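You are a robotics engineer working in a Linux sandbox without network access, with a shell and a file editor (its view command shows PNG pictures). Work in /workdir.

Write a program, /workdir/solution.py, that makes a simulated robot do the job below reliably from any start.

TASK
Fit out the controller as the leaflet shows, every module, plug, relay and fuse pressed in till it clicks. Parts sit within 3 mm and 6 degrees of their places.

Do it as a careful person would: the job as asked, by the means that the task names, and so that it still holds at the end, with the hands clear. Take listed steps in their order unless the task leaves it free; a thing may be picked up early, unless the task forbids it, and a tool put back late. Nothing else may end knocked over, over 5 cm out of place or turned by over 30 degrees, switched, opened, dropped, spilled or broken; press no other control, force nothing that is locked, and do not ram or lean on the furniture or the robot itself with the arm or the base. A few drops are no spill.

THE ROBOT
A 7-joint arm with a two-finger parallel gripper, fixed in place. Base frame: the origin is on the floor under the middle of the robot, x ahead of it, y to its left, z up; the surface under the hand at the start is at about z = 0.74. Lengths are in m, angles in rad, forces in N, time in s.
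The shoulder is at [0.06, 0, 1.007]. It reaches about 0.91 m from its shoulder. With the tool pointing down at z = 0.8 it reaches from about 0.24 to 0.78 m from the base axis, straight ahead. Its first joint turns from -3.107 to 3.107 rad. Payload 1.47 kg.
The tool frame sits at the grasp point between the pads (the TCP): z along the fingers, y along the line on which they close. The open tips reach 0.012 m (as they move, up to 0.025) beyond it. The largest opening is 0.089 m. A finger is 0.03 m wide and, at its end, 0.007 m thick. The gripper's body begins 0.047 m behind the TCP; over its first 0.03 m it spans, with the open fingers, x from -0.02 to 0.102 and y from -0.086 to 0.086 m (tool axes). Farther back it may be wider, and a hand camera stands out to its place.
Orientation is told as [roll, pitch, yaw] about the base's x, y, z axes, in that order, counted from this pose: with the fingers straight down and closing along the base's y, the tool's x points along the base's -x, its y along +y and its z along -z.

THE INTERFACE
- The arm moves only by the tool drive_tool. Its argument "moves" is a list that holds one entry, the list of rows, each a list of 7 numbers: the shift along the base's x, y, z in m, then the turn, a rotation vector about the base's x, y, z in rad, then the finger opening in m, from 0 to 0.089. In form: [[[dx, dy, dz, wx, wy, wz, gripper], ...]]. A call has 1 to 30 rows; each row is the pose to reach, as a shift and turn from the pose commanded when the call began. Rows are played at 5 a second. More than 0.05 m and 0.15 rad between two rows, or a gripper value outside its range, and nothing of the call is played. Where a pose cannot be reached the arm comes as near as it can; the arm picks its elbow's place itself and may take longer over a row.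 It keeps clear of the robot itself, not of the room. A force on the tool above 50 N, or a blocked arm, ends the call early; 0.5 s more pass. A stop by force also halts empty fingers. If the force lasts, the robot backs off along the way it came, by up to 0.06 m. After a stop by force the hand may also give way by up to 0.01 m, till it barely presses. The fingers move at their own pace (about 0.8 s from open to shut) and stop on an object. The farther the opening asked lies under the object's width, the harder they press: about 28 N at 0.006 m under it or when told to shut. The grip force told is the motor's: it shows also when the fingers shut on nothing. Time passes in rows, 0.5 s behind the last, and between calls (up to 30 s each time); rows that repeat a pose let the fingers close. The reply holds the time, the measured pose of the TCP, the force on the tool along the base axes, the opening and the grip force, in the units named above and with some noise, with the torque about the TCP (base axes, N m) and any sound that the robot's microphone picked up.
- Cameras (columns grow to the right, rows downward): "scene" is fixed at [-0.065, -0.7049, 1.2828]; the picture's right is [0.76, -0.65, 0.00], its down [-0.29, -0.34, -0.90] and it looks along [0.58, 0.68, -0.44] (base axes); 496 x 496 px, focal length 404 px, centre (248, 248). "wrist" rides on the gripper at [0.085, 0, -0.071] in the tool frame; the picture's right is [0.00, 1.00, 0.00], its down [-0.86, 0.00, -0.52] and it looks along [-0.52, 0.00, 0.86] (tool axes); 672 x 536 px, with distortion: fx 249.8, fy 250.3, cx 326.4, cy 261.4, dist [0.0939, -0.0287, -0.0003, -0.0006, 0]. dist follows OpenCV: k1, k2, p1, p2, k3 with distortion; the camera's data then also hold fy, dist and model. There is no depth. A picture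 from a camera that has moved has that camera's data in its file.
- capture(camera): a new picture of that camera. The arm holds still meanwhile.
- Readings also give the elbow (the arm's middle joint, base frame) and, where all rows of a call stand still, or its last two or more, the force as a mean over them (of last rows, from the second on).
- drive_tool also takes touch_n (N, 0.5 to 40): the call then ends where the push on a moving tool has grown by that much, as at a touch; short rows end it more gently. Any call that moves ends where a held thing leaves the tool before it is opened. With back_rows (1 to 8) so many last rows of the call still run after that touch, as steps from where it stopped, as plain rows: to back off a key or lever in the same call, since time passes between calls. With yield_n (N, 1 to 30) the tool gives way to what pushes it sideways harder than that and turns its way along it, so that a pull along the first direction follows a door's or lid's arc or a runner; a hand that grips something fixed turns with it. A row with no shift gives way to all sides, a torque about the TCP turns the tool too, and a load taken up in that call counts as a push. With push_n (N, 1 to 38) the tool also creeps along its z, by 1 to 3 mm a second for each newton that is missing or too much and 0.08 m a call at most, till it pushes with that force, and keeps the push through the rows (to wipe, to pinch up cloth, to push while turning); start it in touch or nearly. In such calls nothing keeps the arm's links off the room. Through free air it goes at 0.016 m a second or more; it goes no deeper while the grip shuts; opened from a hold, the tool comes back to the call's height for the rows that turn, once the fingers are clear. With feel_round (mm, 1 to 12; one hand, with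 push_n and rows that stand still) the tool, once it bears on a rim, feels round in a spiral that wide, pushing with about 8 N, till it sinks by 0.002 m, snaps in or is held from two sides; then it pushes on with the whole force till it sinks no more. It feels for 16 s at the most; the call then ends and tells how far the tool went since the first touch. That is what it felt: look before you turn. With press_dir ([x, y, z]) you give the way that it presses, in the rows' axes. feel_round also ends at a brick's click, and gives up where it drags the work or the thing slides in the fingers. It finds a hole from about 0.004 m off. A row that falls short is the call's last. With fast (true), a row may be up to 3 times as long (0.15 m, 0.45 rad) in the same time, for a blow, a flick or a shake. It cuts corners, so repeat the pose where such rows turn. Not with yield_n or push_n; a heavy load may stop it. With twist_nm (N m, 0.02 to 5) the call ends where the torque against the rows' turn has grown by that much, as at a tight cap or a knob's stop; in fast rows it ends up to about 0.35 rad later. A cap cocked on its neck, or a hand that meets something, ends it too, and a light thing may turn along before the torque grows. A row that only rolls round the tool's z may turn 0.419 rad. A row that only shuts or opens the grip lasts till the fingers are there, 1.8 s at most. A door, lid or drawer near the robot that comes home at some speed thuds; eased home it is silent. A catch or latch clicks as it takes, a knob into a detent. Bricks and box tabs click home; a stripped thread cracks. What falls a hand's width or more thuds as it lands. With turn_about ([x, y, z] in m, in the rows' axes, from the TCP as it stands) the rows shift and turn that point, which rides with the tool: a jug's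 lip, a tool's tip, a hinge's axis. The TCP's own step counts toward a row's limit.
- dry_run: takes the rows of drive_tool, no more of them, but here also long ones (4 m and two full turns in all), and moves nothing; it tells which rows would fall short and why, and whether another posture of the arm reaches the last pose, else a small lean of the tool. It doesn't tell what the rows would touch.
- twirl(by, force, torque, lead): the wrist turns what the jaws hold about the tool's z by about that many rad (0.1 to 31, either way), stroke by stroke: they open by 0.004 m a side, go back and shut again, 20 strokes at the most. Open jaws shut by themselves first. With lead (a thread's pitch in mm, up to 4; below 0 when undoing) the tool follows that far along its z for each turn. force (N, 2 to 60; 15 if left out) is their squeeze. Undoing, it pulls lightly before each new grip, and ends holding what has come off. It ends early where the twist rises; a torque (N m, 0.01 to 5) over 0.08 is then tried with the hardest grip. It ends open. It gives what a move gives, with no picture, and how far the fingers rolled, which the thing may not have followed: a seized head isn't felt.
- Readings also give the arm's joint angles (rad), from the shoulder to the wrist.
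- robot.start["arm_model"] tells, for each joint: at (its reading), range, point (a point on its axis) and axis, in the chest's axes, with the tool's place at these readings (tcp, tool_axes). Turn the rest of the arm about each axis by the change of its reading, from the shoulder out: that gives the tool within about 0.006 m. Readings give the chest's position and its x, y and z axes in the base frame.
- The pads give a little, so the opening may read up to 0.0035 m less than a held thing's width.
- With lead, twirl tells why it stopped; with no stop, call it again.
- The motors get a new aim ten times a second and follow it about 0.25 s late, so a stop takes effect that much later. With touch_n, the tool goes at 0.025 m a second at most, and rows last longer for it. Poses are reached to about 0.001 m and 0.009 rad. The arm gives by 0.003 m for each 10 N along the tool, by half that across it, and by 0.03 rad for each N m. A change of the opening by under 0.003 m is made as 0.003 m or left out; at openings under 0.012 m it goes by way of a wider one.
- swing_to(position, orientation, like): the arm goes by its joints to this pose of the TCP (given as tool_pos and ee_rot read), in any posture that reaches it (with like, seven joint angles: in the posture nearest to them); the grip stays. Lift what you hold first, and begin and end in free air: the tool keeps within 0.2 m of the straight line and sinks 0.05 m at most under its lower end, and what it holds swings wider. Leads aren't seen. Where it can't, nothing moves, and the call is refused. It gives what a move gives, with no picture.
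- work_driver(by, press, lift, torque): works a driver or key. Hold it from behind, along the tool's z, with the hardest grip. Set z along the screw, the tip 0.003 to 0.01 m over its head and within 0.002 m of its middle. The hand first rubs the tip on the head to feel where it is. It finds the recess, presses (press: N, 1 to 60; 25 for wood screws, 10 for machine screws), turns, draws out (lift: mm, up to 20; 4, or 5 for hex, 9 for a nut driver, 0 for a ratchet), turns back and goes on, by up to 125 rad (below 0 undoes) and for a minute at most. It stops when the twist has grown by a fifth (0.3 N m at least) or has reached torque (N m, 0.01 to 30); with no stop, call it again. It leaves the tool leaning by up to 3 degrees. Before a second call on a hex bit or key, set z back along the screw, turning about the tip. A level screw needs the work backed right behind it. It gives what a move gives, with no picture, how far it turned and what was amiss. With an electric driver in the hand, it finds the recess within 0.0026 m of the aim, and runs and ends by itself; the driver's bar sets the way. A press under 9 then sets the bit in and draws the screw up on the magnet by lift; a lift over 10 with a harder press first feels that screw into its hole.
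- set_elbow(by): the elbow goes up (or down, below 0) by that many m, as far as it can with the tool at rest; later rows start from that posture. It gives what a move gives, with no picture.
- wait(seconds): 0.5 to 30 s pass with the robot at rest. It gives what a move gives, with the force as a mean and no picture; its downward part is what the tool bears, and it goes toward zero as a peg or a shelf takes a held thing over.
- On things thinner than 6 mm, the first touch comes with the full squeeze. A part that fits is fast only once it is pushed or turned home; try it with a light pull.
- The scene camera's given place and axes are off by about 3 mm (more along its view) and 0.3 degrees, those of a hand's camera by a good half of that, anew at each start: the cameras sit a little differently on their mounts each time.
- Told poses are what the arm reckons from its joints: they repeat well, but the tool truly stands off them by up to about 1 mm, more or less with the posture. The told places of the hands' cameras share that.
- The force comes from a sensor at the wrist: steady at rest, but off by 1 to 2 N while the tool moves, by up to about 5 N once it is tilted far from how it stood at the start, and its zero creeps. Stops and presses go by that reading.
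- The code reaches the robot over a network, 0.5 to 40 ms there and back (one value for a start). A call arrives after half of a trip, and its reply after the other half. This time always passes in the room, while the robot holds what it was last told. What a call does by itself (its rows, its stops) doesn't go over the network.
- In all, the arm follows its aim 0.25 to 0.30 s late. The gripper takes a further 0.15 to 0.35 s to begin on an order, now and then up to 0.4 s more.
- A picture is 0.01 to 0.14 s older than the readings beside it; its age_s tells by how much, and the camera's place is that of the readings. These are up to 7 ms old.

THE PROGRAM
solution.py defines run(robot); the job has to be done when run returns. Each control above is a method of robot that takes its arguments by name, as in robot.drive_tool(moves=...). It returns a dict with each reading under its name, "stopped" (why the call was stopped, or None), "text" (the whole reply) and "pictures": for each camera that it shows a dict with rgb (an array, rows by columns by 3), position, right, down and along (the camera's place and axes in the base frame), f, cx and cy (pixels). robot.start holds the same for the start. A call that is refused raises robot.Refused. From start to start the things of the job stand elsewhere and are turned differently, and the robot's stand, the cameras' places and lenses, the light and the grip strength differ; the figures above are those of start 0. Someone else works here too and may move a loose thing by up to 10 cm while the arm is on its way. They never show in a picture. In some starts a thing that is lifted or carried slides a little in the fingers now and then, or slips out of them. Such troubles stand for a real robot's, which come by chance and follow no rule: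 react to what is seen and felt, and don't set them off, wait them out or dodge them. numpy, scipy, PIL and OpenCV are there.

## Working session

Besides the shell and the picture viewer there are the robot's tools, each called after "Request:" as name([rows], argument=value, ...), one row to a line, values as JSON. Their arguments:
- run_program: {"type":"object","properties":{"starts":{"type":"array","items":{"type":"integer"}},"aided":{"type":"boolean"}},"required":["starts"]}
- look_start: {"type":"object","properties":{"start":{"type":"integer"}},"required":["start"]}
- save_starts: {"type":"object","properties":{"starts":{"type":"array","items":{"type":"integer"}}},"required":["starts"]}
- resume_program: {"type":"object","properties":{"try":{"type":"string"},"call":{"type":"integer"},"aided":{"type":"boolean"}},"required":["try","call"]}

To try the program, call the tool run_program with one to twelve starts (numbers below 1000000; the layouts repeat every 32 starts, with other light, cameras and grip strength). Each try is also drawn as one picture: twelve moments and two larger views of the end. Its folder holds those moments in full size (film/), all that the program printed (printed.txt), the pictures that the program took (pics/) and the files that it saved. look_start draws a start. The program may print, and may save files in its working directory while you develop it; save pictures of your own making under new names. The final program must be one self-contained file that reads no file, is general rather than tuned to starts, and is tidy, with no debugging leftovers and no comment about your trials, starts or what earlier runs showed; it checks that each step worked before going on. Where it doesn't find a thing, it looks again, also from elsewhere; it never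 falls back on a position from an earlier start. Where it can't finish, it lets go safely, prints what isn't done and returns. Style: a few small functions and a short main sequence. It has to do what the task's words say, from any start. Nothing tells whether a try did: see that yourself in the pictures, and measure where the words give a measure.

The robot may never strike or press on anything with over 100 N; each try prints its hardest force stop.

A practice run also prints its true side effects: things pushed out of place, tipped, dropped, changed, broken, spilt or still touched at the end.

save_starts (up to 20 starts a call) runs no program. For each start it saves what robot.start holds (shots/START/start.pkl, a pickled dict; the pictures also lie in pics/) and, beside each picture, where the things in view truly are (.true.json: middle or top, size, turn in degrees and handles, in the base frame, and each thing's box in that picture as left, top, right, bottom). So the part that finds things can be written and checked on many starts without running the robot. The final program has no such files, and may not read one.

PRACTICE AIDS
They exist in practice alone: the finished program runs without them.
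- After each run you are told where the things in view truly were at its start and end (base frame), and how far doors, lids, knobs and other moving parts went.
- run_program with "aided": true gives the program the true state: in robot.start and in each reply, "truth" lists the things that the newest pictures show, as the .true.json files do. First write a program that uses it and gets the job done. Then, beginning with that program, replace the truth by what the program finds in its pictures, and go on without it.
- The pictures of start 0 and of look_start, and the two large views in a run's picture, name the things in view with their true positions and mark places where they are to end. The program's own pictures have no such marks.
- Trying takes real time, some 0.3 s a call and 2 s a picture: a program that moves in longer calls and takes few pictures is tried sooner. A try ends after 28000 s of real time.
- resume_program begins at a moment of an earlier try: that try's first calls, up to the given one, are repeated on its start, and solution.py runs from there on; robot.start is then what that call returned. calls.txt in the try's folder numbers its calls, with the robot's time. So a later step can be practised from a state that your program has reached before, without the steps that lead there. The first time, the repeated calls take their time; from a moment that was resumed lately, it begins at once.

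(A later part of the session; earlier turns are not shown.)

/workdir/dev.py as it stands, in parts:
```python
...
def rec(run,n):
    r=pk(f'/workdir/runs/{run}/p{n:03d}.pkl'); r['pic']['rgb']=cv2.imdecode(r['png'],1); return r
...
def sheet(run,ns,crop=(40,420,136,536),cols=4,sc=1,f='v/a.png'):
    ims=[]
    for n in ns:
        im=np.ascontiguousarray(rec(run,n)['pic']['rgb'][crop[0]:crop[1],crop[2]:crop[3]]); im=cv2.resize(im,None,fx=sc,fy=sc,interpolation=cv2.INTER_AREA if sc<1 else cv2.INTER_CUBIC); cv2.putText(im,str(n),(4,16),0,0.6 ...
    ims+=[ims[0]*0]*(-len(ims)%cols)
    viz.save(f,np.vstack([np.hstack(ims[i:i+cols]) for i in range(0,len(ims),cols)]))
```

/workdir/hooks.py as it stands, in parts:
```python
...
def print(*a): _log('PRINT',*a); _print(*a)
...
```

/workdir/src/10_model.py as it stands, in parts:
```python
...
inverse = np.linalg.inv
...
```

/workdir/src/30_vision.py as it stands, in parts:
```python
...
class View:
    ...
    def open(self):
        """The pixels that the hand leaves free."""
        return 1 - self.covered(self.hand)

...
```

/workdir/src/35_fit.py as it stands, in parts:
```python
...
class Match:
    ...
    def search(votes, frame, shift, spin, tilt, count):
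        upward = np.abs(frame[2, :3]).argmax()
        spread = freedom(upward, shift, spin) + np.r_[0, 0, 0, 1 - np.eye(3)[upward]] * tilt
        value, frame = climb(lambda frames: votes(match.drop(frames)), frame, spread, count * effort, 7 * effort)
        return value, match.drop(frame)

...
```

```bash
cd /workdir && cat src/50_main.py hooks.py lg.sh
```

```text
# ---------------------------------------------------------------- the job

def choose(cell, kind, seat):
    """The part to take next and its move: one for the seat, or else a neighbour that is in its way."""
    kinematics = cell.arm.kinematics
    parts = sorted(cell.locate(kind), key=lambda part: length(part.pose[:3, 3] - seat[:3, 3]))
    for part in parts:
        move = plan_move(kind, part.pose, seat, cell.obstacles(part), kinematics)
        if move:
            return part, move
    part, others = parts[0], cell.among(SURE, DOUBTFUL)
    if best_grip(kind, part.pose, part.pose, cell.obstacles(*others), kinematics):
        for other in sorted(others, key=lambda other: length(other.pose[:3, 3] - part.pose[:3, 3]))[1:4]:
            for spot in free_spots(cell.obstacles()):
                aside = pose((*spot[:2], other.pose[2, 3]), other.pose[:3, :3])
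                move = best_grip(other.kind, other.pose, aside, cell.obstacles(other), kinematics)
                if move:
                    return other, move
    part.state = DOUBTFUL
    raise Trouble("the hand has no room to take it")


def pick(cell, part, move):
    """Take a part with the planned grip, looking at it before and after."""
    arm, planned, width = cell.arm, part.pose, part.kind.size[move.axis]
    cell.travel(raised(planned @ move.grip, 0.07), min(OPEN, width + 2 * PLAY))
    cell.review([cell.look()], planned[:3, 3], 0.13)
    if cell.among(LOST) or apart(part.pose, planned)[0] > 0.004:
        raise Trouble("things are not where they were")
    part.state = LOST
    cell.check(arm.drive(raised(part.pose @ move.grip, 0.05), touch_n=6) and arm.drive(part.pose @ move.grip, touch_n=6))
    arm.set_fingers(0)
    view = cell.look()
    held = find_held(cell.match(part, [view]), part.pose, move.axis)
    if held is None or not width - 0.004 < arm.gap < width + 0.002:
        arm.set_fingers(width + 2 * PLAY)
        raise Trouble("the fingers did not shut on it squarely")
    cell.hold, part.state = Hold(part, move.axis, held, view), HELD


def measure_hold(cell):
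    """Where the part now sits in the hand."""
    part, axis, held, before = cell.hold
    likeness, held = follow_slide(part.kind, held, axis, before, cell.look())
    cell.check()
    return held


def carry(cell, goal, height):
    """Bring the held part to a height above a goal; returns the tool pose that puts it at the goal."""
    cell.travel(raised(goal, height) @ inverse(cell.hold.held))
    tool = goal @ inverse(measure_hold(cell))
    cell.check(cell.arm.drive(raised(tool, height), touch_n=8))
    return tool


def release(cell, frame, state):
    """Let go of the held part, which is at a pose, and rise from it."""
    (part, axis, _, _), cell.hold = cell.hold, None
    part.pose, part.state = frame, state
    cell.arm.set_fingers(part.kind.size[axis] + 2 * PLAY)
    cell.arm.drive(raised(cell.arm.tool, 0.055))


def set_down(cell, rest):
    """Stand the held part on the table."""
    tool = carry(cell, rest, 0.012)
    cell.arm.drive(raised(tool, -4 * MM), touch_n=3)
    cell.check()
    release(cell, rest, DOUBTFUL)


def press_flat(cell, part):
    """Press a part that has snapped in down with the fingertips, so that it sits flat."""
    opening, top = (0.012, 35 * MM) if part.kind.keyed else (0, part.kind.size[2] / 2)
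    tool = part.pose @ pose(UP * (top + tip_length(opening)), attitude(0, 0))
    cell.travel(raised(tool, 0.02), opening)
    cell.arm.drive(raised(tool, -3 * MM), touch_n=3)
    cell.arm.press(yield_n=3)
    cell.arm.drive(raised(cell.arm.tool, 0.04))


def insert(cell, seat):
    """Feel the held part into its socket and push it until it snaps."""
    arm, part, snaps = cell.arm, cell.hold.part, cell.arm.snaps
    for _ in range(5):
        arm.drive(carry(cell, seat, part.kind.depth + 4 * MM), touch_n=3)
        arm.press(feel_round=5)
        if arm.snaps > snaps:
            return release(cell, seat, SEATED)
        arm.drive(raised(arm.tool, 0.03))
    raise Trouble("it does not snap home")


def let_go(cell):
    """Put back what the hand still holds, and rise clear of the parts."""
    arm = cell.arm
    try:
        if cell.hold:
            set_down(cell, cell.hold.part.pose)
    except Trouble:
        if cell.hold:
            arm.drive(raised(arm.tool, TABLE - arm.tool[2, 3]), touch_n=3)
            release(cell, arm.tool @ cell.hold.held, LOST)
    arm.drive(raised(arm.tool, np.clip(TABLE + 0.12 - arm.tool[2, 3], 0, 0.06)))


def fit(cell, kind, seat):
    """Bring a part of a kind into a seat, starting afresh whenever something goes wrong."""
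    for _ in range(14):
        try:
            part, move = choose(cell, kind, seat)
            pick(cell, part, move)
            if move.goal is seat:
                insert(cell, seat)
                press_flat(cell, part)
                return True
            set_down(cell, move.goal)
        except Trouble as trouble:
            print(f"{kind.name}: {trouble}")
            let_go(cell)
    return False


def run(robot):
    cell, steps = Cell(robot), [(kind, seat) for kind in ORDER for seat in kind.seats]
    try:
        cell.find_fixtures()
        while steps and fit(cell, steps[0][0], cell.board @ steps[0][1]):
            steps.pop(0)
        cell.travel(pose((0.45, 0, 1.0), attitude(0, 0)), OPEN)
    except Trouble as trouble:
        print(trouble)
    print("Not fitted: " + ", ".join(kind.name for kind, _ in steps) if steps else "All parts are fitted.")


# ================= dev hooks
import pickle, time, zlib
np.set_printoptions(precision=1, suppress=True, linewidth=200)
_NAMES={'grey power module':'power module','orange supply plug':'supply plug','black processor module':'processor module','purple memory key':'memory key','blue input module':'input module','blue terminal plug':'blue plug','red output module':'output module','red terminal plug':'red plug','yellow analogue module':'analogue module','yellow terminal plug':'yellow plug','green bus module':'bus module','green terminal plug':'green plug','plug-in relay':'relay'}
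class _D: limit=2700; n=0; t0=time.time(); time=0; truth=None; cell=None; log=open('log.txt','w',buffering=1)
_print=print
def _log(*a): _print(f'[{_D.time:.0f}|{time.time()-_D.t0:.0f}|p{_D.n}]',*a,file=_D.log)
def print(*a): _log('PRINT',*a); _print(*a)
def _P(P): return 'None' if P is None else f'{P[:3,3]*1000} yaw{np.degrees(heading(P[:3,0])):.0f} up{np.round(P[2,:3],2).tolist()}'
def _err(kind,P):
    ts=[t for t in _D.truth or [] if _NAMES.get(t['name'])==kind.name]
    if not ts or P is None: return ''
    t=min(ts,key=lambda t:length(np.array(t['centre'])-P[:3,3]))
    c=(P@np.r_[0.0015*kind.keyed,0,0.0035*kind.keyed,1])[:3]
    return f" ERR{(c-t['centre'])*1000} dyaw{wrapped(heading(P[:3,0])-np.radians(t['yaw']+90))*57.3:.0f} tilt{t['tilt']}"
_note=Arm.note
def _note2(self,reply):
    _note(self,reply); _D.time=reply['time']; _D.reply=reply
    e=[l for l in reply['text'].split('\n') if l and not l.startswith(('time','tool_pos','ee_rot','force','torque','finger_gap','gripper_force','joint','elbow','chest')) and 'mean' not in l]
    e=[x for x in e if not any(w in x for w in ('as much as was asked','heard: snap','it sank and bears','since the first touch','stops so far'))]
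    if e and _D.time>0: _log('   reply',[x[:110] for x in e])
    if getattr(_D,'goal',None) is not None: _log('     ',(self.tool[:3,3]-_D.goal[:3,3])*1000,self.force,np.degrees(turn_between(_D.goal,self.tool)))
Arm.note=_note2
_press=Arm.press
def _press2(self,**k):
    s=self.snaps; t=self.tool; _press(self,**k); _log('  press',k,'snaps',self.snaps-s,'went',(self.tool-t)[:3,3]*1000,self.force)
Arm.press=_press2
_swing=Arm.swing
def _swing2(self,goal,joints):
    try: r=_swing(self,goal,joints)
    except self.robot.Refused as e: _log('   REFUSED',str(e)[:300],np.round(self.joints,2).tolist(),np.round(joints,2).tolist()); raise
    if not r or np.abs(self.joints-joints).max()>0.4: _log('   swing',r,np.round(self.joints-joints,2).tolist(),apart(self.tool,goal))
    return r
Arm.swing=_swing2
_drive=Arm.drive
def _drive2(self,goal,**k):
    r=_drive(self,goal,**k)
    if not r and getattr(_D,'goal',None) is None: _log('   drive fell short',(self.tool[:3,3]-goal[:3,3])*1000,np.degrees(turn_between(goal,self.tool)),self.force)
    return r
Arm.drive=_drive2
def _look(self):
    r=self.robot.capture(camera='wrist'); pic=r['pictures']['wrist']; _D.truth=r.get('truth'); _D.cell=self; _D.n+=1
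    pickle.dump(dict(pic={k:v for k,v in pic.items() if k!='rgb'},png=cv2.imencode('.png',pic['rgb'])[1],tool=self.arm.tool,gap=self.arm.gap,joints=self.arm.joints,truth=_D.truth,mount=self.eye.mount,to_tool=self.eye.to_tool,table=self.eye.table,board=self.board,leaflet=[tuple(b) for b in self.leaflet_boxes],parts=[(p.kind.name,p.pose,p.state) for p in self.parts],held=self.hold and self.hold.held),open(f'p{_D.n:03d}.pkl','wb'))
    if time.time()-_D.t0>_D.limit: raise RuntimeError('dev time limit')
    v=View(self.eye,pic,self.arm.gap); v.n=_D.n; return v
Cell.look=_look
def _wrap(owner,name,before=None,after=None):
    f=getattr(owner,name) if owner else globals()[name]
    def g(*a,**k):
        if before: before(*a,**k)
        r=f(*a,**k)
        if after: after(r,*a,**k)
        return r
    setattr(owner,name,g) if owner else globals().__setitem__(name,g)
_wrap(None,'find_board',after=lambda r,*a:_log('board',round(r[0],2),_P(r[1])))
_wrap(None,'find_leaflet',after=lambda r,*a:_log('leaflet',round(r[0],2),_P(r[1])))
_wrap(None,'calibrate',after=lambda r,eye,*a:_log('calibrated',_P(r),eye.mount[:3,3]*1000))
_wrap(None,'find_part',after=lambda r,m,region,*a:_log(' find',m.kind.name,[v.n for v in m.views],'region',np.round(np.r_[region.mean(0)[:2],np.ptp(region[:,0])/2],3).tolist(),round(r[0],2),_P(r[1]),_err(m.kind,r[1])))
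_wrap(Match,'refine',after=lambda r,m,f:_log('  refine',m.kind.name,np.round(m.quality(r),2).tolist(),'moved',(r-f)[:3,3]*1000,_err(m.kind,r),'DENIED' if m.quality(r).sum()<0.45 else ''))
_wrap(None,'choose',after=lambda r,cell,kind,seat:_log('MOVE',r[0].kind.name,'seat' if r[1].goal is seat else 'to '+_P(r[1].goal),'from',_P(r[0].pose),'axis',r[1].axis,f'lean {np.degrees(np.arccos(min(1,-(r[0].pose@r[1].grip)[2,2]))):.0f} twist {twist(r[0].pose@r[1].grip):.1f} tip',(r[1].grip@np.r_[0,0,tip_length(r[0].kind.size[r[1].axis]),1])[:3]*1000))
_wrap(None,'follow_slide',after=lambda r,kind,held,axis,before,now:_log('  slide',round(r[0],2),(inverse(held)@r[1])[:3,3]*1000,np.degrees(turn_between(held,r[1])),_err(kind,now.tool@r[1])))
_wrap(None,'find_held',after=lambda r,m,f,axis:_log('  held',None if r is None else ((m.views[0].tool@r-f)[:3,3]*1000,np.round(m.quality(m.views[0].tool@r),2).tolist(),_err(m.kind,m.views[0].tool@r))))
_wrap(None,'pick',after=lambda r,cell,*a:_log('  gripped',cell.arm.gap,_D.reply['gripper_force']))
_wrap(Cell,'examine',before=lambda cell,part:_log(' EXAMINE',part.kind.name,part.state))
_wrap(Cell,'survey',before=lambda cell:_log(' SURVEY'))
#!/bin/bash
# lg.sh run [from-time] [lines]
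sed -E 's/\|[0-9]+\|/|/; s/ +/ /g; s/region \[([^]]*)\]/r[\1]/; s/\[([0-9]+), ([0-9]+, ){3,}([0-9]+)\]/[\1..\3]/; s/up\[-?0.0, -?0.0, 1.0\]//g' runs/$1/log.txt | awk -F'[[|]' -v t=${2:-0} '$2>=t' | grep -Ev "${4:-ZZZ}" | cut -c1-200 | head -${3:-40}
```

View /workdir/start0/pics/000_scene.png

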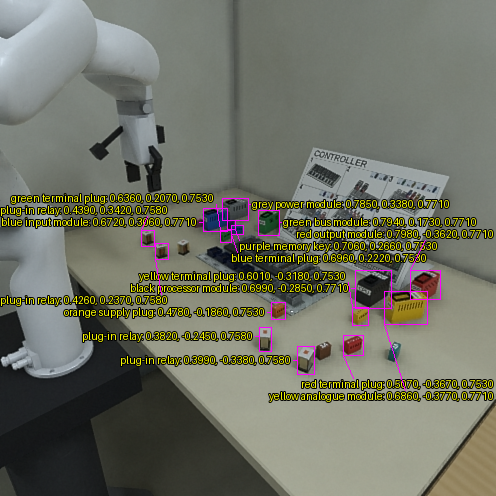

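```bash
cd /workdir && ls runs | tail -30; du -sh runs; df -h . | tail -1; free -m; cat dev.py; cat ed.py; ./lg.sh 018_start34 0 60
```

```text
008_start2
008_start3
008_start5
008_start6
008_start8
009_start1
010_start1
011_start0
011_start2
011_start3
011_start6
011_start7
011_start9
012_start1
013_start1
014_start1
015_start6
015_start9
016_start6
016_start9
017_start6
017_start9
018_start32
018_start33
018_start34
018_start35
018_start36
018_start37
018_start39
018_start40
1.6G	runs
/dev/vda        252G  3.0G   79G   4% /
               total        used        free      shared  buff/cache   available
Mem:            3987         346        3421          13         441        3640
Swap:              0           0           0
import pickle, glob, sys, time, json, os
for f in sorted(glob.glob('/workdir/src/[1-5]*.py')): exec(compile(open(f).read(),f,'exec'))
np.set_printoptions(precision=2,suppress=True,linewidth=200)
NAMES={'grey power module':'power module','orange supply plug':'supply plug','black processor module':'processor module','purple memory key':'memory key','blue input module':'input module','blue terminal plug':'blue plug','red output module':'output module','red terminal plug':'red plug','yellow analogue module':'analogue module','yellow terminal plug':'yellow plug','green bus module':'bus module','green terminal plug':'green plug','plug-in relay':'relay'}
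KIND={k.name:k for k in ORDER}
def tpose(t):
    kind=KIND[NAMES[t['name']]]
    R=turn(UP*np.radians(t['yaw']+90)); p=np.array(t['centre']); p[2]=t['foot_top_z'][0]+kind.size[2]/2
    if kind.keyed: p=p-R[:,0]*0.0015
    return kind,pose(p,R)
def pk(f): return pickle.load(open(f,'rb'))
def truth0(s): return [tpose(t) for t in json.load(open(f'/workdir/shots/{s}/pics/000_scene.true.json'))['things']]
import viz
def rec(run,n):
    r=pk(f'/workdir/runs/{run}/p{n:03d}.pkl'); r['pic']['rgb']=cv2.imdecode(r['png'],1); return r
def rview(run,n,eye=None):
    r=rec(run,n)
    if eye is None: eye=Eye(r['pic'],r['tool']); eye.mount=r['mount']; eye.table=r['table']; eye.to_tool=r.get('to_tool',eye.to_tool)
    v=View(eye,r['pic'],r['gap']); v.r=r; return v
def draw(v,boxes,im,col=(255,255,255),sc=1,off=(0,0)):
    for b in boxes:
        c=apply(b.pose,grid(*np.outer(b.half,(-1,1))))
        for i in range(8):
            for j in (1,2,4):
                if i<i^j:
                    u=(v.project(np.linspace(c[i],c[i^j],8))-off+0.5)*sc-0.5
                    if np.abs(u).max()<3000: cv2.polylines(im,[(u*8).astype(np.int32)],False,col,1,cv2.LINE_AA,3)
def sheet(run,ns,crop=(40,420,136,536),cols=4,sc=1,f='v/a.png'):
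    ims=[]
    for n in ns:
        im=np.ascontiguousarray(rec(run,n)['pic']['rgb'][crop[0]:crop[1],crop[2]:crop[3]]); im=cv2.resize(im,None,fx=sc,fy=sc,interpolation=cv2.INTER_AREA if sc<1 else cv2.INTER_CUBIC); cv2.putText(im,str(n),(4,16),0,0.6,(255,0,255),2); ims.append(im)
    ims+=[ims[0]*0]*(-len(ims)%cols)
    viz.save(f,np.vstack([np.hstack(ims[i:i+cols]) for i in range(0,len(ims),cols)]))

def sub(f,a,b):
    s=open(f).read(); assert s.count(a)==1,(f,a,s.count(a)); open(f,'w').write(s.replace(a,b))
def cut(f,a,b,new):
    s=open(f).read(); i=s.index(a); j=s.index(b,i) if b else len(s); open(f,'w').write(s[:i]+new+s[j:])
[8|p2] board 0.99 [645.7 -20.1 740. ] yaw0 
[8|p2] leaflet 1.4 [753.5 43.7 740. ] yaw1 
[29|p8] calibrated [644.5 -19.6 740.1] yaw0  [-0.9 0.2 4.5]
[29|p8] SURVEY
[54|p18] find power module [9..18] r[0.589, -0.007, 0.339] 0.65 [687.1 385.7 768. ] yaw-23  ERR[0.5 0.1 0.5] dyaw-0 tilt0
[54|p18] find processor module [9..18] r[0.589, -0.007, 0.339] 0.67 [ 771.4 -241.8 768. ] yaw21  ERR[ 0.8 -0.3 0.5] dyaw0 tilt0
[54|p18] find input module [9..18] r[0.589, -0.007, 0.339] 0.64 [679.9 293.8 768. ] yaw-8  ERR[0.3 0.6 0.5] dyaw-0 tilt0
[54|p18] find output module [9..18] r[0.589, -0.007, 0.339] 0.77 [ 646.1 -429.3 768. ] yaw1  ERR[ 0.6 -0.2 0.5] dyaw-1 tilt0
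[54|p18] find analogue module [9..18] r[0.589, -0.007, 0.339] 0.76 [ 671.5 -355.1 768. ] yaw11  ERR[1. 0.2 0.5] dyaw0 tilt0
[54|p18] find bus module [9..18] r[0.589, -0.007, 0.339] 0.7 [654.4 229.3 768. ] yaw-18  ERR[-0.2 -0.2 0.5] dyaw-1 tilt0
[54|p18] find supply plug [9..18] r[0.589, -0.007, 0.339] 0.72 [ 617. -238. 753.] yaw9  ERR[0. 0. 0.] dyaw-0 tilt0
[54|p18] find memory key [9..18] r[0.589, -0.007, 0.339] 0.51 [471.7 426.4 753. ] yaw14  ERR[0.7 0.4 0. ] dyaw1 tilt0
[54|p18] find blue plug [9..18] r[0.589, -0.007, 0.339] 0.72 [461.2 186.8 753. ] yaw-23  ERR[0.2 0.8 0. ] dyaw1 tilt0
[54|p18] find red plug [9..18] r[0.589, -0.007, 0.339] 0.81 [ 441.6 -258.2 753. ] yaw0  ERR[ 0.6 -0.2 0. ] dyaw-1 tilt0
[54|p18] find yellow plug [9..18] r[0.589, -0.007, 0.339] 0.83 [ 595.5 -373.1 753. ] yaw1  ERR[ 0.5 -0.1 0. ] dyaw-0 tilt0
[54|p18] find green plug [9..18] r[0.589, -0.007, 0.339] 0.71 [546.3 209.7 753. ] yaw166  ERR[0.3 0.7 0. ] dyaw180 tilt0
[54|p18] find relay [9..18] r[0.589, -0.007, 0.339] 0.65 [ 399.6 -329.5 758. ] yaw-161  ERR[ 0.6 -0.5 0. ] dyaw179 tilt0
[54|p18] find relay [9..18] r[0.589, -0.007, 0.339] 0.68 [523.8 288. 758. ] yaw153  ERR[ 98.8 -104. 0. ] dyaw168 tilt0
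[54|p18] find relay [9..18] r[0.589, -0.007, 0.339] 0.69 [425.9 392.2 758. ] yaw-14  ERR[0.9 0.2 0. ] dyaw1 tilt0
```

```bash
cd /workdir && ./lg.sh 018_start33 56 45 'find|refine'; echo; ./lg.sh 018_start36 56 30 'refine'
```

```text
[56|p18] MOVE power module seat from [784.1 333.3 768. ] yaw26  axis 1 lean 25 twist -0.0 tip [ 7. 0. -5.6]
[82|p20] held (array([ 0.3, -0.6, -0. ]), [0.31, 0.42], ' ERR[-0.1 -1. 0.3] dyaw-0 tilt0')
[82|p20] gripped 0.048 27.6
[87|p21] slide 0.84 [ 0.1 -0. 0.2] [-0. 0.1 -0. ] ERR[-0.7 -1.3 0.4] dyaw0 tilt0
[92|p21] drive fell short [ 0.5 0.3 16.2] [ 0.2 -0.2 -0. ] [ 0.3 -0.5 0.7]
[111|p21] press {'feel_round': 5} snaps 0 went [-3.5 -0.3 -4.7] [9.4 2.6 1.5]
[112|p21] drive fell short [-5.1 -1.8 -4.8] [-0.2 1.5 -0.1] [ 0.8 0.2 -2.6]
[114|p22] slide 0.27 [0.5 0. 1.8] [ 0. -1.3 0. ] ERR[-5.9 -0.4 10.2] dyaw-0 tilt8
[116|p22] drive fell short [0.1 0.2 3.2] [-0.1 0.1 0. ] [-2.3 -0.6 3.4]
[116|p22] PRINT power module: the hand did not get where it should
[117|p22] drive fell short [-0.8 0.2 -3.7] [ 0.1 -0.1 0.1] [ 0.8 0. -2.7]
[120|p22] drive fell short [ 0.5 -0.3 75.5] [-0. 0.1 0. ] [ 0.6 -0.1 -3.1]
[123|p22] EXAMINE power module lost
[134|p23] reply ['out of reach, approached as far as the arm can: row 2 (row 2: the arm is stretched; short by 0.01 m and 0.0 ra']
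[134|p23] drive fell short [-46.3 -8.7 45.6] [ 0. -0.1 -0. ] [ 0.6 -0.1 0.2]
[134|p23] EXAMINE power module doubtful
[134|p23] SURVEY

[56|p18] find power module [9..18] r[0.589, -0.007, 0.339] 0.36 [792.2 291.9 767.8] yaw23 up[-0.01, -0.0, 1.0] ERR[ 0.6 -0.5 0.3] dyaw1 tilt0
[56|p18] find processor module [9..18] r[0.589, -0.007, 0.339] 0.67 [ 741.7 -268.9 768. ] yaw-3  ERR[-0.8 -1. 0.5] dyaw0 tilt0
[56|p18] find input module [9..18] r[0.589, -0.007, 0.339] 0.64 [677.8 299.5 768. ] yaw-24  ERR[-0.8 -1.1 0.5] dyaw-1 tilt0
[56|p18] find output module [9..18] r[0.589, -0.007, 0.339] 0.72 [ 708.4 -470.6 768. ] yaw27  ERR[-0.2 -0.9 0.5] dyaw-0 tilt0
[56|p18] find analogue module [9..18] r[0.589, -0.007, 0.339] 0.74 [ 762.6 -371.6 768. ] yaw33  ERR[-0.1 -0.7 0.5] dyaw-1 tilt0
[56|p18] find bus module [9..18] r[0.589, -0.007, 0.339] 0.75 [673.9 211.5 768. ] yaw12  ERR[-0.6 -1.2 0.5] dyaw0 tilt0
[56|p18] find supply plug [9..18] r[0.589, -0.007, 0.339] 0.74 [ 552.2 -305. 753. ] yaw-21  ERR[ 0.2 -0. 0. ] dyaw1 tilt0
[56|p18] find memory key [9..18] r[0.589, -0.007, 0.339] 0.49 [515.2 344.1 753. ] yaw153  ERR[-0.8 -0.9 0. ] dyaw180 tilt0
[56|p18] find blue plug [9..18] r[0.589, -0.007, 0.339] 0.68 [511.3 291.1 753. ] yaw-156  ERR[-0.7 -0.9 0. ] dyaw-180 tilt0
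[56|p18] find red plug [9..18] r[0.589, -0.007, 0.339] 0.79 [ 464.9 -315. 753. ] yaw-150  ERR[-0.1 -1. 0. ] dyaw179 tilt0
[56|p18] find yellow plug [9..18] r[0.589, -0.007, 0.339] 0.82 [ 615.9 -325. 753. ] yaw-155  ERR[-0.1 -1. 0. ] dyaw-180 tilt0
[56|p18] find green plug [9..18] r[0.589, -0.007, 0.339] 0.64 [505.7 200.4 753. ] yaw26  ERR[-0.3 -0.6 0. ] dyaw0 tilt0
[56|p18] find relay [9..18] r[0.589, -0.007, 0.339] 0.7 [ 445.4 -163.7 758. ] yaw-170  ERR[-0.6 -0.7 0. ] dyaw179 tilt0
[56|p18] find relay [9..18] r[0.589, -0.007, 0.339] 0.68 [403.6 391.4 758. ] yaw-167  ERR[-0.4 -0.6 0. ] dyaw180 tilt0
[56|p18] find relay [9..18] r[0.589, -0.007, 0.339] 0.67 [423.5 152.8 758. ] yaw-5  ERR[ 14.5 -168.2 0. ] dyaw-50 tilt0
[56|p18] find relay [9..18] r[0.589, -0.007, 0.339] 0.55 [ 598. -231.9 758. ] yaw160  ERR[-1. -0.9 0. ] dyaw-178 tilt0
[56|p18] find relay [9..18] r[0.589, -0.007, 0.339] 0.27 [527.1 23. 774.6] yaw89 up[-0.0, 1.0, 0.0] ERR[ 81.1 186. 16.6] dyaw78 tilt0
[56|p18] find 1 A fuse [9..18] r[0.589, -0.007, 0.339] 0.54 [ 608.4 -429.1 754. ] yaw-28  
[56|p18] find 2 A fuse [9..18] r[0.589, -0.007, 0.339] 0.47 [677.5 370.7 754. ] yaw-160  
[56|p18] find 4 A fuse [9..18] r[0.589, -0.007, 0.339] 0.56 [ 547.2 -432. 754. ] yaw19  
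[56|p18] EXAMINE relay lost
[99|p21] find relay [19, 20, 21] r[0.527, 0.023, 0.258] 0.21 [612.5 103.4 776.9] yaw91 up[-0.0, 1.0, -0.0] ERR[ 203.5 -217.6 18.9] dyaw46 tilt0
[99|p21] EXAMINE power module doubtful
[127|p23] reply ['out of reach, approached as far as the arm can: row 2 (row 2: the arm is stretched; short by 0.029 m and 0.0 r']
[127|p23] drive fell short [-20.2 -7.1 19.9] [-0.1 -0.1 -0.2] [-0.2 0.1 0.3]
[127|p23] find power module [22, 23] r[0.792, 0.292, 0.045] 0.51 [792.2 291.4 768. ] yaw23  ERR[ 0.6 -1. 0.5] dyaw1 tilt0
[127|p23] PRINT power module: the hand has no room to take it
[130|p23] EXAMINE power module doubtful
[130|p23] SURVEY
```

```bash
cd /workdir && grep -h -B6 "press {'feel_round" runs/01[1-8]*/log.txt | grep -E "MOVE|press \{'feel|slide" | sed -E 's/^\[[^]]*\] +//; s/ +/ /g' | grep press | awk '{print $5}' | sort | uniq -c; cat > tins.py <<'E'
import glob,re,numpy as np
rows=[]
for f in sorted(glob.glob('runs/01[1-8]*/log.txt')):
    mv=None;sl=None;df=None
    for l in open(f):
        l=re.sub(' +',' ',l)
        if 'MOVE' in l: mv=l; df=None
        if ' slide ' in l: sl=l
        if 'fell short' in l: df=l
        if "press {'feel_round" in l and mv:
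            name=re.search(r'MOVE (.*?) (seat|to)',mv).group(1)
            if 'module' in name:
                print(f[5:16],name[:5],re.search(r'axis.*',mv).group(0),'|',(re.search(r'ERR.*',sl) or re.search('$',sl)).group(0),'|',re.search(r'short \[[^]]*\]',df).group(0)[6:] if df else '',re.search(r'snaps.*?\]',l).group(0))
            df=None
E
python3 tins.py | cut -c1-170 | head -80
```

```text
     47 0
    142 1
015_start6/ power axis 1 lean 35 twist -0.4 tip [10. 0. -0.3] | ERR[ 1.3 -2.2 -1. ] dyaw-0 tilt1 | [1. 0.2 5.6] snaps 0 went [-0.6 0. -4.8]
015_start6/ power axis 1 lean 35 twist -0.4 tip [10. 0. -0.3] | ERR[ 1.3 -2.2 -1. ] dyaw-0 tilt1 |  snaps 1 went [ 1.5 0.3 -1.1]
015_start6/ proce axis 1 lean 0 twist 0.1 tip [-0. 0. -8.] | ERR[ 0.1 -2.5 0.1] dyaw-0 tilt3 | [0.5 0.7 8. ] snaps 0 went [-0.7 -0.4 -4.2]
015_start6/ proce axis 1 lean 0 twist 0.1 tip [-0. 0. -8.] | ERR[ 0.1 -2.5 0.1] dyaw-0 tilt3 |  snaps 0 went [-0.9 -0.5 0.4]
015_start6/ proce axis 1 lean 0 twist 0.1 tip [-0. 0. -8.] | ERR[ 0.2 -2.7 0.1] dyaw-0 tilt0 | [-0.1 0.5 9.3] snaps 1 went [ 0.9 0.2 -8.8]
015_start6/ input axis 1 lean 0 twist 0.7 tip [-0. 0. -8.] | ERR[-0.1 -2.4 0.2] dyaw-0 tilt4 | [-0. 0.7 9.1] snaps 1 went [-1.5 0.1 -8.2]
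015_start6/ outpu axis 1 lean 20 twist -0.7 tip [ 4.4 0. -0.5] | ERR[ 0.3 -2.5 1.1] dyaw-0 tilt6 | [0.2 0.4 9.1] snaps 0 went [ 0.2 0.2 -4.1]
015_start6/ outpu axis 1 lean 20 twist -0.7 tip [ 4.4 0. -0.5] | ERR[ 0.3 -2.5 1.1] dyaw-0 tilt6 |  snaps 0 went [-2.2 -1.2 0.2]
015_start6/ outpu axis 1 lean 20 twist -0.7 tip [ 4.4 0. -0.5] | ERR[-0.3 -2. 1. ] dyaw-0 tilt2 | [1.3 0.1 8.3] snaps 1 went [-0.5 0.2 -7.6]
015_start6/ analo axis 1 lean 15 twist -0.4 tip [ 4.9 0. -2.8] | ERR[ 0.1 -1.9 -0.2] dyaw1 tilt3 | [0.5 0.6 8.9] snaps 0 went [-1.4 0.8 -6.8]
015_start6/ analo axis 1 lean 15 twist -0.4 tip [ 4.9 0. -2.8] | ERR[ 0.1 -1.9 -0.2] dyaw1 tilt3 |  snaps 1 went [ 1.2 1.1 -2.7]
015_start6/ bus m axis 1 lean 0 twist -0.1 tip [-0. 0. -8.] | ERR[-1. -2.3 0.2] dyaw0 tilt5 | [ 0.1 -0.7 12.5] snaps 0 went [-0.7 1.4 -9.6]
015_start6/ bus m axis 1 lean 0 twist -0.1 tip [-0. 0. -8.] | ERR[-1. -2.3 0.2] dyaw0 tilt5 |  snaps 1 went [-2. -0.3 -2.6]
015_start9/ power axis 1 lean 25 twist 1.1 tip [ 7. 0. -5.6] | ERR[ 0.6 0.4 -0.2] dyaw-0 tilt3 | [ 0.3 -0.1 8.8] snaps 1 went [-1.3 0.1 -8.3]
015_start9/ proce axis 1 lean 5 twist -0.5 tip [ 0.5 0. -6. ] | ERR[ 0.1 0.4 -0.3] dyaw0 tilt3 | [ 0.8 -0.3 6.6] snaps 0 went [-1.3 0.4 -4.5]
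015_start9/ proce axis 1 lean 5 twist -0.5 tip [ 0.5 0. -6. ] | ERR[ 0.1 0.4 -0.3] dyaw0 tilt3 |  snaps 0 went [ 0.1 0.2 -0.8]
015_start9/ proce axis 1 lean 5 twist -0.5 tip [ 0.5 0. -6. ] | ERR[-0.3 0.6 0.2] dyaw0 tilt1 | [0.4 0.3 7.4] snaps 1 went [-0.6 -0.4 -7.6]
015_start9/ input axis 1 lean 5 twist 0.3 tip [ 0.5 0. -6. ] | ERR[0.6 0.2 0.7] dyaw0 tilt4 | [-0.3 -0.2 7. ] snaps 0 went [-0.8 1.1 -2.7]
015_start9/ input axis 1 lean 5 twist 0.3 tip [ 0.5 0. -6. ] | ERR[0.6 0.2 0.7] dyaw0 tilt4 |  snaps 0 went [ 0.5 -3.8 -1.9]
015_start9/ input axis 1 lean 5 twist 0.3 tip [ 0.5 0. -6. ] | ERR[-0.4 0.4 0.6] dyaw0 tilt1 | [0.7 0.5 8.3] snaps 1 went [-1.1 -0.7 -8.2]
015_start9/ outpu axis 1 lean 35 twist -0.6 tip [8.7 0. 8.5] | ERR[ 1. 1.1 -0. ] dyaw0 tilt4 | [0.7 0.1 6.5] snaps 0 went [-2.8 -0.3 -3.5]
015_start9/ outpu axis 1 lean 35 twist -0.6 tip [8.7 0. 8.5] | ERR[ 1. 1.1 -0. ] dyaw0 tilt4 |  snaps 0 went [-0.2 1.2 -0.1]
015_start9/ outpu axis 1 lean 35 twist -0.6 tip [8.7 0. 8.5] | ERR[ 0.2 0.3 -0.3] dyaw0 tilt3 | [-0. -0.1 5.8] snaps 1 went [-0.5 -0.5 -5.7]
015_start9/ analo axis 1 lean 20 twist -0.5 tip [ 4.4 0. -0.5] | ERR[ 0.1 0.3 -0. ] dyaw-0 tilt5 | [-0.3 -0.2 5.8] snaps 0 went [-2.5 -0.9 -4.7]
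015_start9/ analo axis 1 lean 20 twist -0.5 tip [ 4.4 0. -0.5] | ERR[ 0.1 0.3 -0. ] dyaw-0 tilt5 |  snaps 1 went [-1. 0.8 -1.2]
015_start9/ bus m axis 1 lean 0 twist 0.1 tip [-0. 0. -8.] | ERR[0.6 0.8 0.1] dyaw0 tilt5 | [-0.1 -0.5 7.3] snaps 0 went [ 0.6 0.2 -3.3]
015_start9/ bus m axis 1 lean 0 twist 0.1 tip [-0. 0. -8.] | ERR[0.6 0.8 0.1] dyaw0 tilt5 |  snaps 0 went [-1.5 0.2 -0.1]
015_start9/ bus m axis 1 lean 0 twist 0.1 tip [-0. 0. -8.] | ERR[0.3 1.1 0.6] dyaw0 tilt0 | [0.7 0.2 8.2] snaps 1 went [-1.8 0.7 -6.6]
016_start6/ power axis 1 lean 35 twist -0.4 tip [10. 0. -0.3] | ERR[ 1. -2.2 -0.2] dyaw-0 tilt3 | [0.9 0.3 6.5] snaps 1 went [-1.9 0.4 -6.5]
016_start6/ proce axis 1 lean 0 twist 0.1 tip [-0. 0. -8.] | ERR[-0.1 -2.1 -0.2] dyaw-0 tilt3 | [0.2 0.5 8.5] snaps 0 went [-1. -0.2 -5.1]
016_start6/ proce axis 1 lean 0 twist 0.1 tip [-0. 0. -8.] | ERR[-0.8 -2.3 0.2] dyaw-0 tilt0 | [0.2 0.8 8.1] snaps 1 went [ 0.3 -0.1 -8. ]
016_start6/ input axis 1 lean 0 twist 0.7 tip [-0. 0. -8.] | ERR[-0. -2. 0.2] dyaw-0 tilt3 | [0.4 0.4 7.1] snaps 0 went [-0.4 0.7 -3.4]
016_start6/ input axis 1 lean 0 twist 0.7 tip [-0. 0. -8.] | ERR[-0.5 -2.5 0. ] dyaw-0 tilt1 | [0.7 0.7 7.6] snaps 1 went [-0.9 0.3 -6.3]
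016_start6/ outpu axis 1 lean 20 twist -0.7 tip [ 4.4 0. -0.5] | ERR[-0.1 -2.6 0.3] dyaw-0 tilt3 | [0.7 0. 7.8] snaps 0 went [-0.8 -0.1 -3.8]
016_start6/ outpu axis 1 lean 20 twist -0.7 tip [ 4.4 0. -0.5] | ERR[-0.4 -2.6 0.2] dyaw-0 tilt3 | [-0.1 0.2 8.3] snaps 1 went [ 0.6 -0.5 -8.3]
016_start6/ analo axis 1 lean 15 twist -0.4 tip [ 4.9 0. -2.8] | ERR[-0.2 -2.6 -0. ] dyaw-0 tilt3 | [-0.2 0.5 8.9] snaps 1 went [ 1. -1. -8.4]
016_start6/ bus m axis 1 lean 0 twist -0.1 tip [-0. 0. -8.] | ERR[-1.1 -2.9 0.1] dyaw-0 tilt4 | [0.9 0.4 6.7] snaps 0 went [-0.8 0.2 -4.4]
016_start6/ bus m axis 1 lean 0 twist -0.1 tip [-0. 0. -8.] | ERR[-2. -1.6 0.2] dyaw-0 tilt0 | [0.5 0.3 7.9] snaps 0 went [-4.3 0.1 -5.9]
016_start6/ bus m axis 1 lean 0 twist -0.1 tip [-0. 0. -8.] | ERR[-1.7 -2.7 0.2] dyaw-0 tilt0 | [0.6 0.2 8.2] snaps 0 went [-4.1 0. -5.5]
016_start6/ bus m axis 1 lean 0 twist -0.1 tip [-0. 0. -8.] | ERR[-1. -2. 0.3] dyaw0 tilt1 | [-0.3 0.6 7.9] snaps 1 went [ 0. -0.3 -8. ]
017_start6/ input axis 1 lean 0 twist 0.2 tip [-0. 0. -8.] | ERR[-0.5 -2.3 0.6] dyaw-0 tilt0 | [0.1 0.8 8.5] snaps 1 went [ 0.2 -0.2 -8. ]
017_start6/ bus m axis 1 lean 50 twist -0.1 tip [11.3 0. 1. ] | ERR[ 0.7 -2.4 0.2] dyaw-0 tilt0 | [1. 0.7 7.2] snaps 1 went [ 1.5 -0.2 -7.6]
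017_start9/ power axis 1 lean 25 twist 1.1 tip [ 7. 0. -5.6] | ERR[ 1. 0.8 -0.1] dyaw-0 tilt0 | [ 1.3 -0.2 7.1] snaps 1 went [-1. 0.1 -7.6]
017_start9/ proce axis 1 lean 5 twist -0.5 tip [ 0.5 0. -6. ] | ERR[ 0.6 1. -0.3] dyaw0 tilt0 | [-1. -0.2 9.1] snaps 0 went [-0.9 -0.7 -7. ]
017_start9/ proce axis 1 lean 5 twist -0.5 tip [ 0.5 0. -6. ] | ERR[-0. 0.6 -0.3] dyaw0 tilt0 | [ 0.4 -0.1 7.7] snaps 0 went [-3.5 -0.2 -5.7]
017_start9/ proce axis 1 lean 5 twist -0.5 tip [ 0.5 0. -6. ] | ERR[-0. 1.1 -0.1] dyaw0 tilt0 | [ 0.5 -0. 7.9] snaps 1 went [-0.5 -0.2 -7.9]
017_start9/ input axis 1 lean 5 twist 0.3 tip [ 0.5 0. -6. ] | ERR[-0.2 0.6 -0.7] dyaw0 tilt0 | [-0.3 -0. 8.7] snaps 0 went [-3.7 -0.1 -6.7]
017_start9/ input axis 1 lean 5 twist 0.3 tip [ 0.5 0. -6. ] | ERR[0.6 0.7 0. ] dyaw0 tilt1 | [ 0.5 -0. 7.8] snaps 1 went [-0.7 0.1 -8.1]
017_start9/ outpu axis 1 lean 35 twist -0.6 tip [8.7 0. 8.5] | ERR[-0. 0.3 -0.4] dyaw0 tilt0 | [ 0.2 -0.2 6.7] snaps 1 went [-0.3 0. -8.1]
017_start9/ analo axis 1 lean 15 twist -0.5 tip [ 4.9 0. -2.8] | ERR[0.4 0.4 0.2] dyaw0 tilt0 | [ 0.5 -0.2 7.2] snaps 1 went [-1. 0.8 -7.1]
017_start9/ bus m axis 1 lean 0 twist 0.1 tip [-0. 0. -8.] | ERR[0.3 0.3 0.4] dyaw0 tilt0 | [ 0.1 -0.1 7.4] snaps 1 went [-0.2 -0.2 -7.2]
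018_start32 power axis 1 lean 30 twist 0.6 tip [ 7.5 0. -4.9] | ERR[-0.2 -0.7 0.2] dyaw0 tilt0 | [0.1 0.8 8.5] snaps 1 went [ 0.8 -0.1 -8.7]
018_start32 proce axis 1 lean 0 twist -0.4 tip [-0. 0. -8.] | ERR[-0.6 -0.8 -0.7] dyaw-0 tilt0 | [-0.1 0.6 7.6] snaps 1 went [ 1. 0. -8.1]
018_start32 input axis 1 lean 0 twist 0.5 tip [-0. 0. -8.] | ERR[ 0.1 -1.2 -0.3] dyaw-0 tilt0 | [0.6 0.8 6.6] snaps 0 went [ 0.6 0.4 -2.7]
018_start32 input axis 1 lean 0 twist 0.5 tip [-0. 0. -8.] | ERR[-0. -0.5 -0.2] dyaw0 tilt0 | [0.2 0.9 7.9] snaps 1 went [ 1.3 -0.2 -7.8]
018_start32 outpu axis 1 lean 30 twist -0.5 tip [5.9 0. 5.7] | ERR[-0.8 -0.6 0.7] dyaw-0 tilt0 | [0.4 0.5 8.8] snaps 1 went [ 0.3 0.3 -8.5]
018_start32 analo axis 1 lean 15 twist -0.1 tip [ 4.9 0. -2.8] | ERR[-0.6 -0.9 0.3] dyaw-0 tilt0 | [1. 0.9 7.5] snaps 0 went [-0.3 0.5 -3.5]
018_start32 analo axis 1 lean 15 twist -0.1 tip [ 4.9 0. -2.8] | ERR[-0.5 -1.4 1. ] dyaw-0 tilt0 | [0.1 0.7 9. ] snaps 1 went [ 1.4 0. -8.4]
018_start33 power axis 1 lean 25 twist -0.0 tip [ 7. 0. -5.6] | ERR[-0.7 -1.3 0.4] dyaw0 tilt0 | [ 0.5 0.3 16.2] snaps 0 went [-3.5 -0.3 -4.7]
018_start37 power axis 1 lean 25 twist 0.7 tip [ 7. 0. -5.6] | ERR[ 0.3 -0.2 0.2] dyaw-0 tilt0 | [-0.3 0.1 8.2] snaps 1 went [ 0.1 -0.1 -8.7]
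018_start37 proce axis 1 lean 0 twist -0.4 tip [0. 0. 0.] | ERR[ 0.7 -0.6 -0.5] dyaw-0 tilt0 | [ 0. -0.1 7.3] snaps 1 went [-0.3 0. -7.7]
018_start37 input axis 1 lean 15 twist 0.3 tip [ 4.4 0. -0.9] | ERR[ 0.1 -0.3 0.1] dyaw0 tilt0 | [0.7 0.1 8.1] snaps 1 went [-0.7 -0.1 -8.6]
018_start37 outpu axis 0 lean 40 twist 0.4 tip [ 0. -9.2 7.7] | ERR[ 0. 0.2 -0.2] dyaw0 tilt0 | [0.1 0.7 7.8] snaps 1 went [ 0.2 -0.2 -8.3]
018_start37 analo axis 1 lean 0 twist -0.3 tip [-0. 0. -8.] | ERR[0.9 0. 0.6] dyaw0 tilt0 | [0.5 0.4 7.2] snaps 1 went [-0.3 -0.2 -7.4]
018_start37 bus m axis 1 lean 0 twist 0.3 tip [-0. 0. -8.] | ERR[-0.6 -0.1 -0.2] dyaw0 tilt0 | [0.3 0.3 7.6] snaps 1 went [-0.6 0. -7.8]
018_start39 power axis 1 lean 30 twist 0.3 tip [ 7.5 0. -4.9] | ERR[-0.2 -0.2 0.8] dyaw0 tilt0 | [0.2 0.2 7.8] snaps 1 went [ 0.5 0.1 -7.4]
018_start39 proce axis 1 lean 0 twist -0.5 tip [-0. 0. -8.] | ERR[ 0.2 -0.2 -0.1] dyaw-0 tilt0 | [1.1 0.1 6.4] snaps 1 went [-0.2 -0.2 -6.3]
018_start39 input axis 1 lean 0 twist 0.9 tip [-0. 0. -8.] | ERR[ 0.4 -0.3 0.4] dyaw-0 tilt0 | [0.8 0.3 7.5] snaps 1 went [-0.9 0.1 -6.6]
018_start39 outpu axis 1 lean 45 twist -1.0 tip [ 8.5 0. 14.1] | ERR[ 0. -0.4 -0.2] dyaw0 tilt0 | [ 0.7 -0. 7.2] snaps 1 went [ 0.1 0.2 -8.8]
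018_start39 analo axis 1 lean 15 twist -0.2 tip [ 4.9 0. -2.8] | ERR[ 0.5 -0.1 -0. ] dyaw-0 tilt0 | [1.1 0.2 6.1] snaps 1 went [-1.6 -1. -4.9]
018_start39 bus m axis 1 lean 0 twist -0.2 tip [-0. 0. -8.] | ERR[-0.3 -0.3 0.1] dyaw0 tilt0 | [0.7 0.4 6.9] snaps 1 went [ 0.8 -0.2 -6.9]
018_start40 power axis 1 lean 15 twist 0.5 tip [ 5.9 0. -6.7] | ERR[0.2 0.8 0.2] dyaw0 tilt0 | [ 0.3 -0.3 8.1] snaps 1 went [-0.5 0.2 -7.9]
018_start40 proce axis 1 lean 25 twist -1.1 tip [7.3 0. 3.4] | ERR[0.9 1.2 0.5] dyaw0 tilt0 | [ 0.7 -0.5 8.5] snaps 1 went [-0.5 0.1 -8.2]
018_start40 input axis 1 lean 0 twist 0.7 tip [-0. 0. -8.] | ERR[1.2 0.7 0.6] dyaw0 tilt0 | [-0.1 -0.6 8.4] snaps 1 went [-0.7 0.2 -6.7]
018_start40 outpu axis 0 lean 40 twist 0.4 tip [ 0. -9.2 7.7] | ERR[0.7 0.6 0.2] dyaw0 tilt0 | [0.1 0.4 6.6] snaps 1 went [-0.1 -0.5 -6.9]
018_start40 analo axis 1 lean 5 twist -0.9 tip [ 0.5 0. -6. ] | ERR[0.2 0.8 0.1] dyaw0 tilt0 | [ 0.3 -0.3 7.9] snaps 0 went [-1.8 -0.5 -6.1]
018_start40 analo axis 1 lean 5 twist -0.9 tip [ 0.5 0. -6. ] | ERR[0.1 1.6 0.4] dyaw-0 tilt0 | [ 0.7 -0.4 7.8] snaps 1 went [-0.5 -0.1 -7.8]
018_start40 bus m axis 1 lean 0 twist 0.1 tip [-0. 0. -6.] | ERR[-0.7 1.1 -1. ] dyaw0 tilt0 | [-0.4 -0.6 7.3] snaps 0 went [-4.1 0.1 -4.8]
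018_start40 bus m axis 1 lean 0 twist 0.1 tip [-0. 0. -6.] | ERR[-0.3 1.3 -0.7] dyaw-0 tilt0 | [-0.3 -0.3 7.2] snaps 1 went [-0.4 -0.1 -7.6]
```

```bash
cd /workdir && python3 -c "
from dev import *
sheet('018_start33',[20,21,22],crop=(100,480,146,526),cols=3,sc=1.0)
for n in (20,21,22):
    r=rec('018_start33',n)
    t=[t for t in r['truth'] if 'power' in t['name']][0]; print(n,t['centre'],t['yaw'],t['tilt'],(inverse(r['tool'])@np.r_[t['centre'],1])[:3]*1000, r['gap'])
"; sed -n 60,85p runs/018_start33/calls.txt
```

```text
20 [0.786, 0.333, 0.771] -66.0 0 [-0.1  -0.32 12.74] 0.048
21 [0.644, 0.116, 0.856] -90.0 0 [ 0.24 -0.67 12.88] 0.048
22 [0.65, 0.116, 0.813] -90.0 8 [ 1.59  0.16 22.68] 0.048
60 77.5 s drive_tool
61 80.2 s drive_tool
62 82.0 s drive_tool
63 82.0 s capture
64 83.1 s drive_tool
65 85.3 s swing_to
66 86.3 s wait
67 87.4 s drive_tool
68 87.4 s capture
69 91.5 s drive_tool
70 92.4 s drive_tool
71 109.5 s drive_tool
72 111.1 s drive_tool
73 112.2 s drive_tool
74 113.1 s swing_to
75 114.1 s wait
76 114.1 s capture
77 115.9 s drive_tool
78 117.2 s drive_tool
79 119.5 s drive_tool
80 120.6 s drive_tool
81 121.8 s drive_tool
82 122.7 s drive_tool
83 124.1 s drive_tool
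84 125.4 s drive_tool
85 127.8 s swing_to
```

View /workdir/v/a.png

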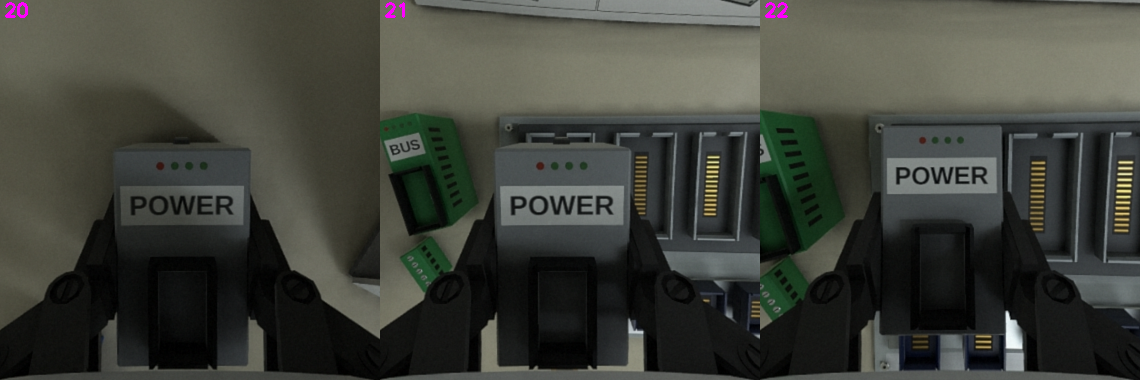

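```bash
cd /workdir && cat > tsl.py <<'E'
import glob,re,sys,numpy as np
for f in sorted(glob.glob(sys.argv[1]+'/log.txt')):
    n=0;out=[];slips=0;picks=0;lk=[]
    for l in open(f):
        l=re.sub(' +',' ',l)
        if 'MOVE' in l: name=re.search(r'MOVE (.*?) (seat|to)',l).group(1)
        if 'gripped' in l: picks+=1
        if 'slipped' in l: slips+=1
        m=re.search(r'p(\d+)\] slide ([\d.]+) \[([^]]*)\] \[([^]]*)\]',l)
        if m:
            d=np.array(m.group(3).split(),float);a=np.array(m.group(4).split(),float); lk.append(float(m.group(2)))
            if np.abs(d).max()>1.5 or np.abs(a).max()>2 or lk[-1]<0.5: out.append(f"p{m.group(1)} {name[:7]} {m.group(2)} {np.abs(d).max():.0f}mm {np.abs(a).max():.0f}d")
    print(f[5:-8],'picks',picks,'slips',slips,'likeness',np.percentile(lk,[10,50]).round(2) if lk else '', '; '.join(out[:9]))
E
python3 tsl.py 'runs/01[0-8]*'; cat tslide2.py | head -40
```

```text
012_start1 picks 18 slips 1 likeness [0.73 0.88] p48 bus mod 0.66 3mm 2d; p49 bus mod 0.77 2mm 4d; p63 yellow  0.74 2mm 1d
013_start1 picks 9 slips 1 likeness [0.72 0.78] p43 memory  0.76 1mm 4d; p67 2 A fus 0.83 2mm 1d; p68 2 A fus 0.82 1mm 3d
014_start1 picks 31 slips 4 likeness [0.73 0.83] p28 process 0.75 4mm 0d; p29 process 0.68 4mm 0d; p69 supply  0.77 4mm 3d; p75 memory  0.63 7mm 2d; p80 blue pl 0.91 2mm 1d; p81 blue pl 0.87 2mm 3d; p87 red plu 0.84 3mm 3d; p93 yellow  0.85 3mm 2d; p98 green p 0.86 2mm 1d
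015_start6 picks 22 slips 0 likeness [0.79 0.84] p21 power m 0.79 6mm 5d; p31 output  0.84 6mm 2d; p32 output  0.84 6mm 2d; p65 green p 0.84 3mm 1d
015_start9 picks 23 slips 0 likeness [0.79 0.85] p52 memory  0.81 4mm 2d; p83 relay 0.77 5mm 4d
016_start6 picks 20 slips 0 likeness [0.79 0.85] p33 output  0.82 0mm 3d; p36 analogu 0.87 2mm 1d; p67 relay 0.8 3mm 0d; p68 relay 0.85 4mm 1d; p80 1 A fus 0.82 2mm 0d
016_start9 picks 1 slips 1 likeness  
017_start6 picks 49 slips 13 likeness [0.51 0.86] p32 input m 0.85 7mm 0d; p91 input m 0.27 3mm 1d; p100 input m 0.26 1mm 0d; p101 input m 0.26 2mm 0d; p136 output  0.58 3mm 1d; p143 analogu 0.34 1mm 2d; p168 analogu 0.79 2mm 2d; p169 analogu 0.82 2mm 2d
017_start9 picks 44 slips 11 likeness [0.74 0.86] p58 supply  0.39 1mm 0d
018_start32 picks 5 slips 0 likeness [0.84 0.88] 
018_start33 picks 1 slips 0 likeness [0.33 0.55] p22 power m 0.27 2mm 1d
018_start34 picks 0 slips 0 likeness  
018_start35 picks 0 slips 0 likeness  
018_start36 picks 0 slips 0 likeness  
018_start37 picks 20 slips 0 likeness [0.78 0.84] 
018_start39 picks 20 slips 0 likeness [0.79 0.88] 
018_start40 picks 20 slips 0 likeness [0.72 0.78] 
from dev import *
import re
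def cases(runs):
    for run in runs:
        eye=None; first=False
        for l in open(f'runs/{run}/log.txt'):
            m=re.match(r'\[\d+\|\d+\|p(\d+)\] MOVE (.*?) (seat|to)',l)
            if m: kind=KIND[m[2]]; axis=int(re.search(r'axis (\d)',l)[1])
            m=re.match(r'\[\d+\|\d+\|p(\d+)\]   gripped',l)
            if m: nb=int(m[1]); first=True
            m=re.match(r'\[\d+\|\d+\|p(\d+)\]   slide',l)
            if m and first:
                first=False
                b=rview(run,nb,eye); eye=b.eye; n=rview(run,int(m[1]),eye); held=n.r['held']
                d=[]
                for v in (b,n):
                    c=(v.tool@held@np.r_[0.0015*kind.keyed,0,0.0035*kind.keyed,1])[:3]
                    ts=[np.array(t['centre']) for t in v.r['truth'] or [] if NAMES.get(t['name'])==kind.name and length(t['centre']-c)<0.015]
                    d.append((v.tool@held)[:3,:3].T@(ts[0]-c) if ts else None)
                yield run,int(m[1]),kind,axis,held,b,n,(None if d[0] is None or d[1] is None else (d[1]-d[0])*1000)
if __name__=='__main__':
    for run,k,kind,axis,held,b,n,d in cases(sys.argv[1:]):
        val,h=follow_slide(kind,held,axis,b,n)
        print(run[:3],k,f'{kind.name:17s}',round(val,2),(inverse(held)@h)[:3,3]*1000,np.degrees(turn_between(held,h)),'true',d)
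```

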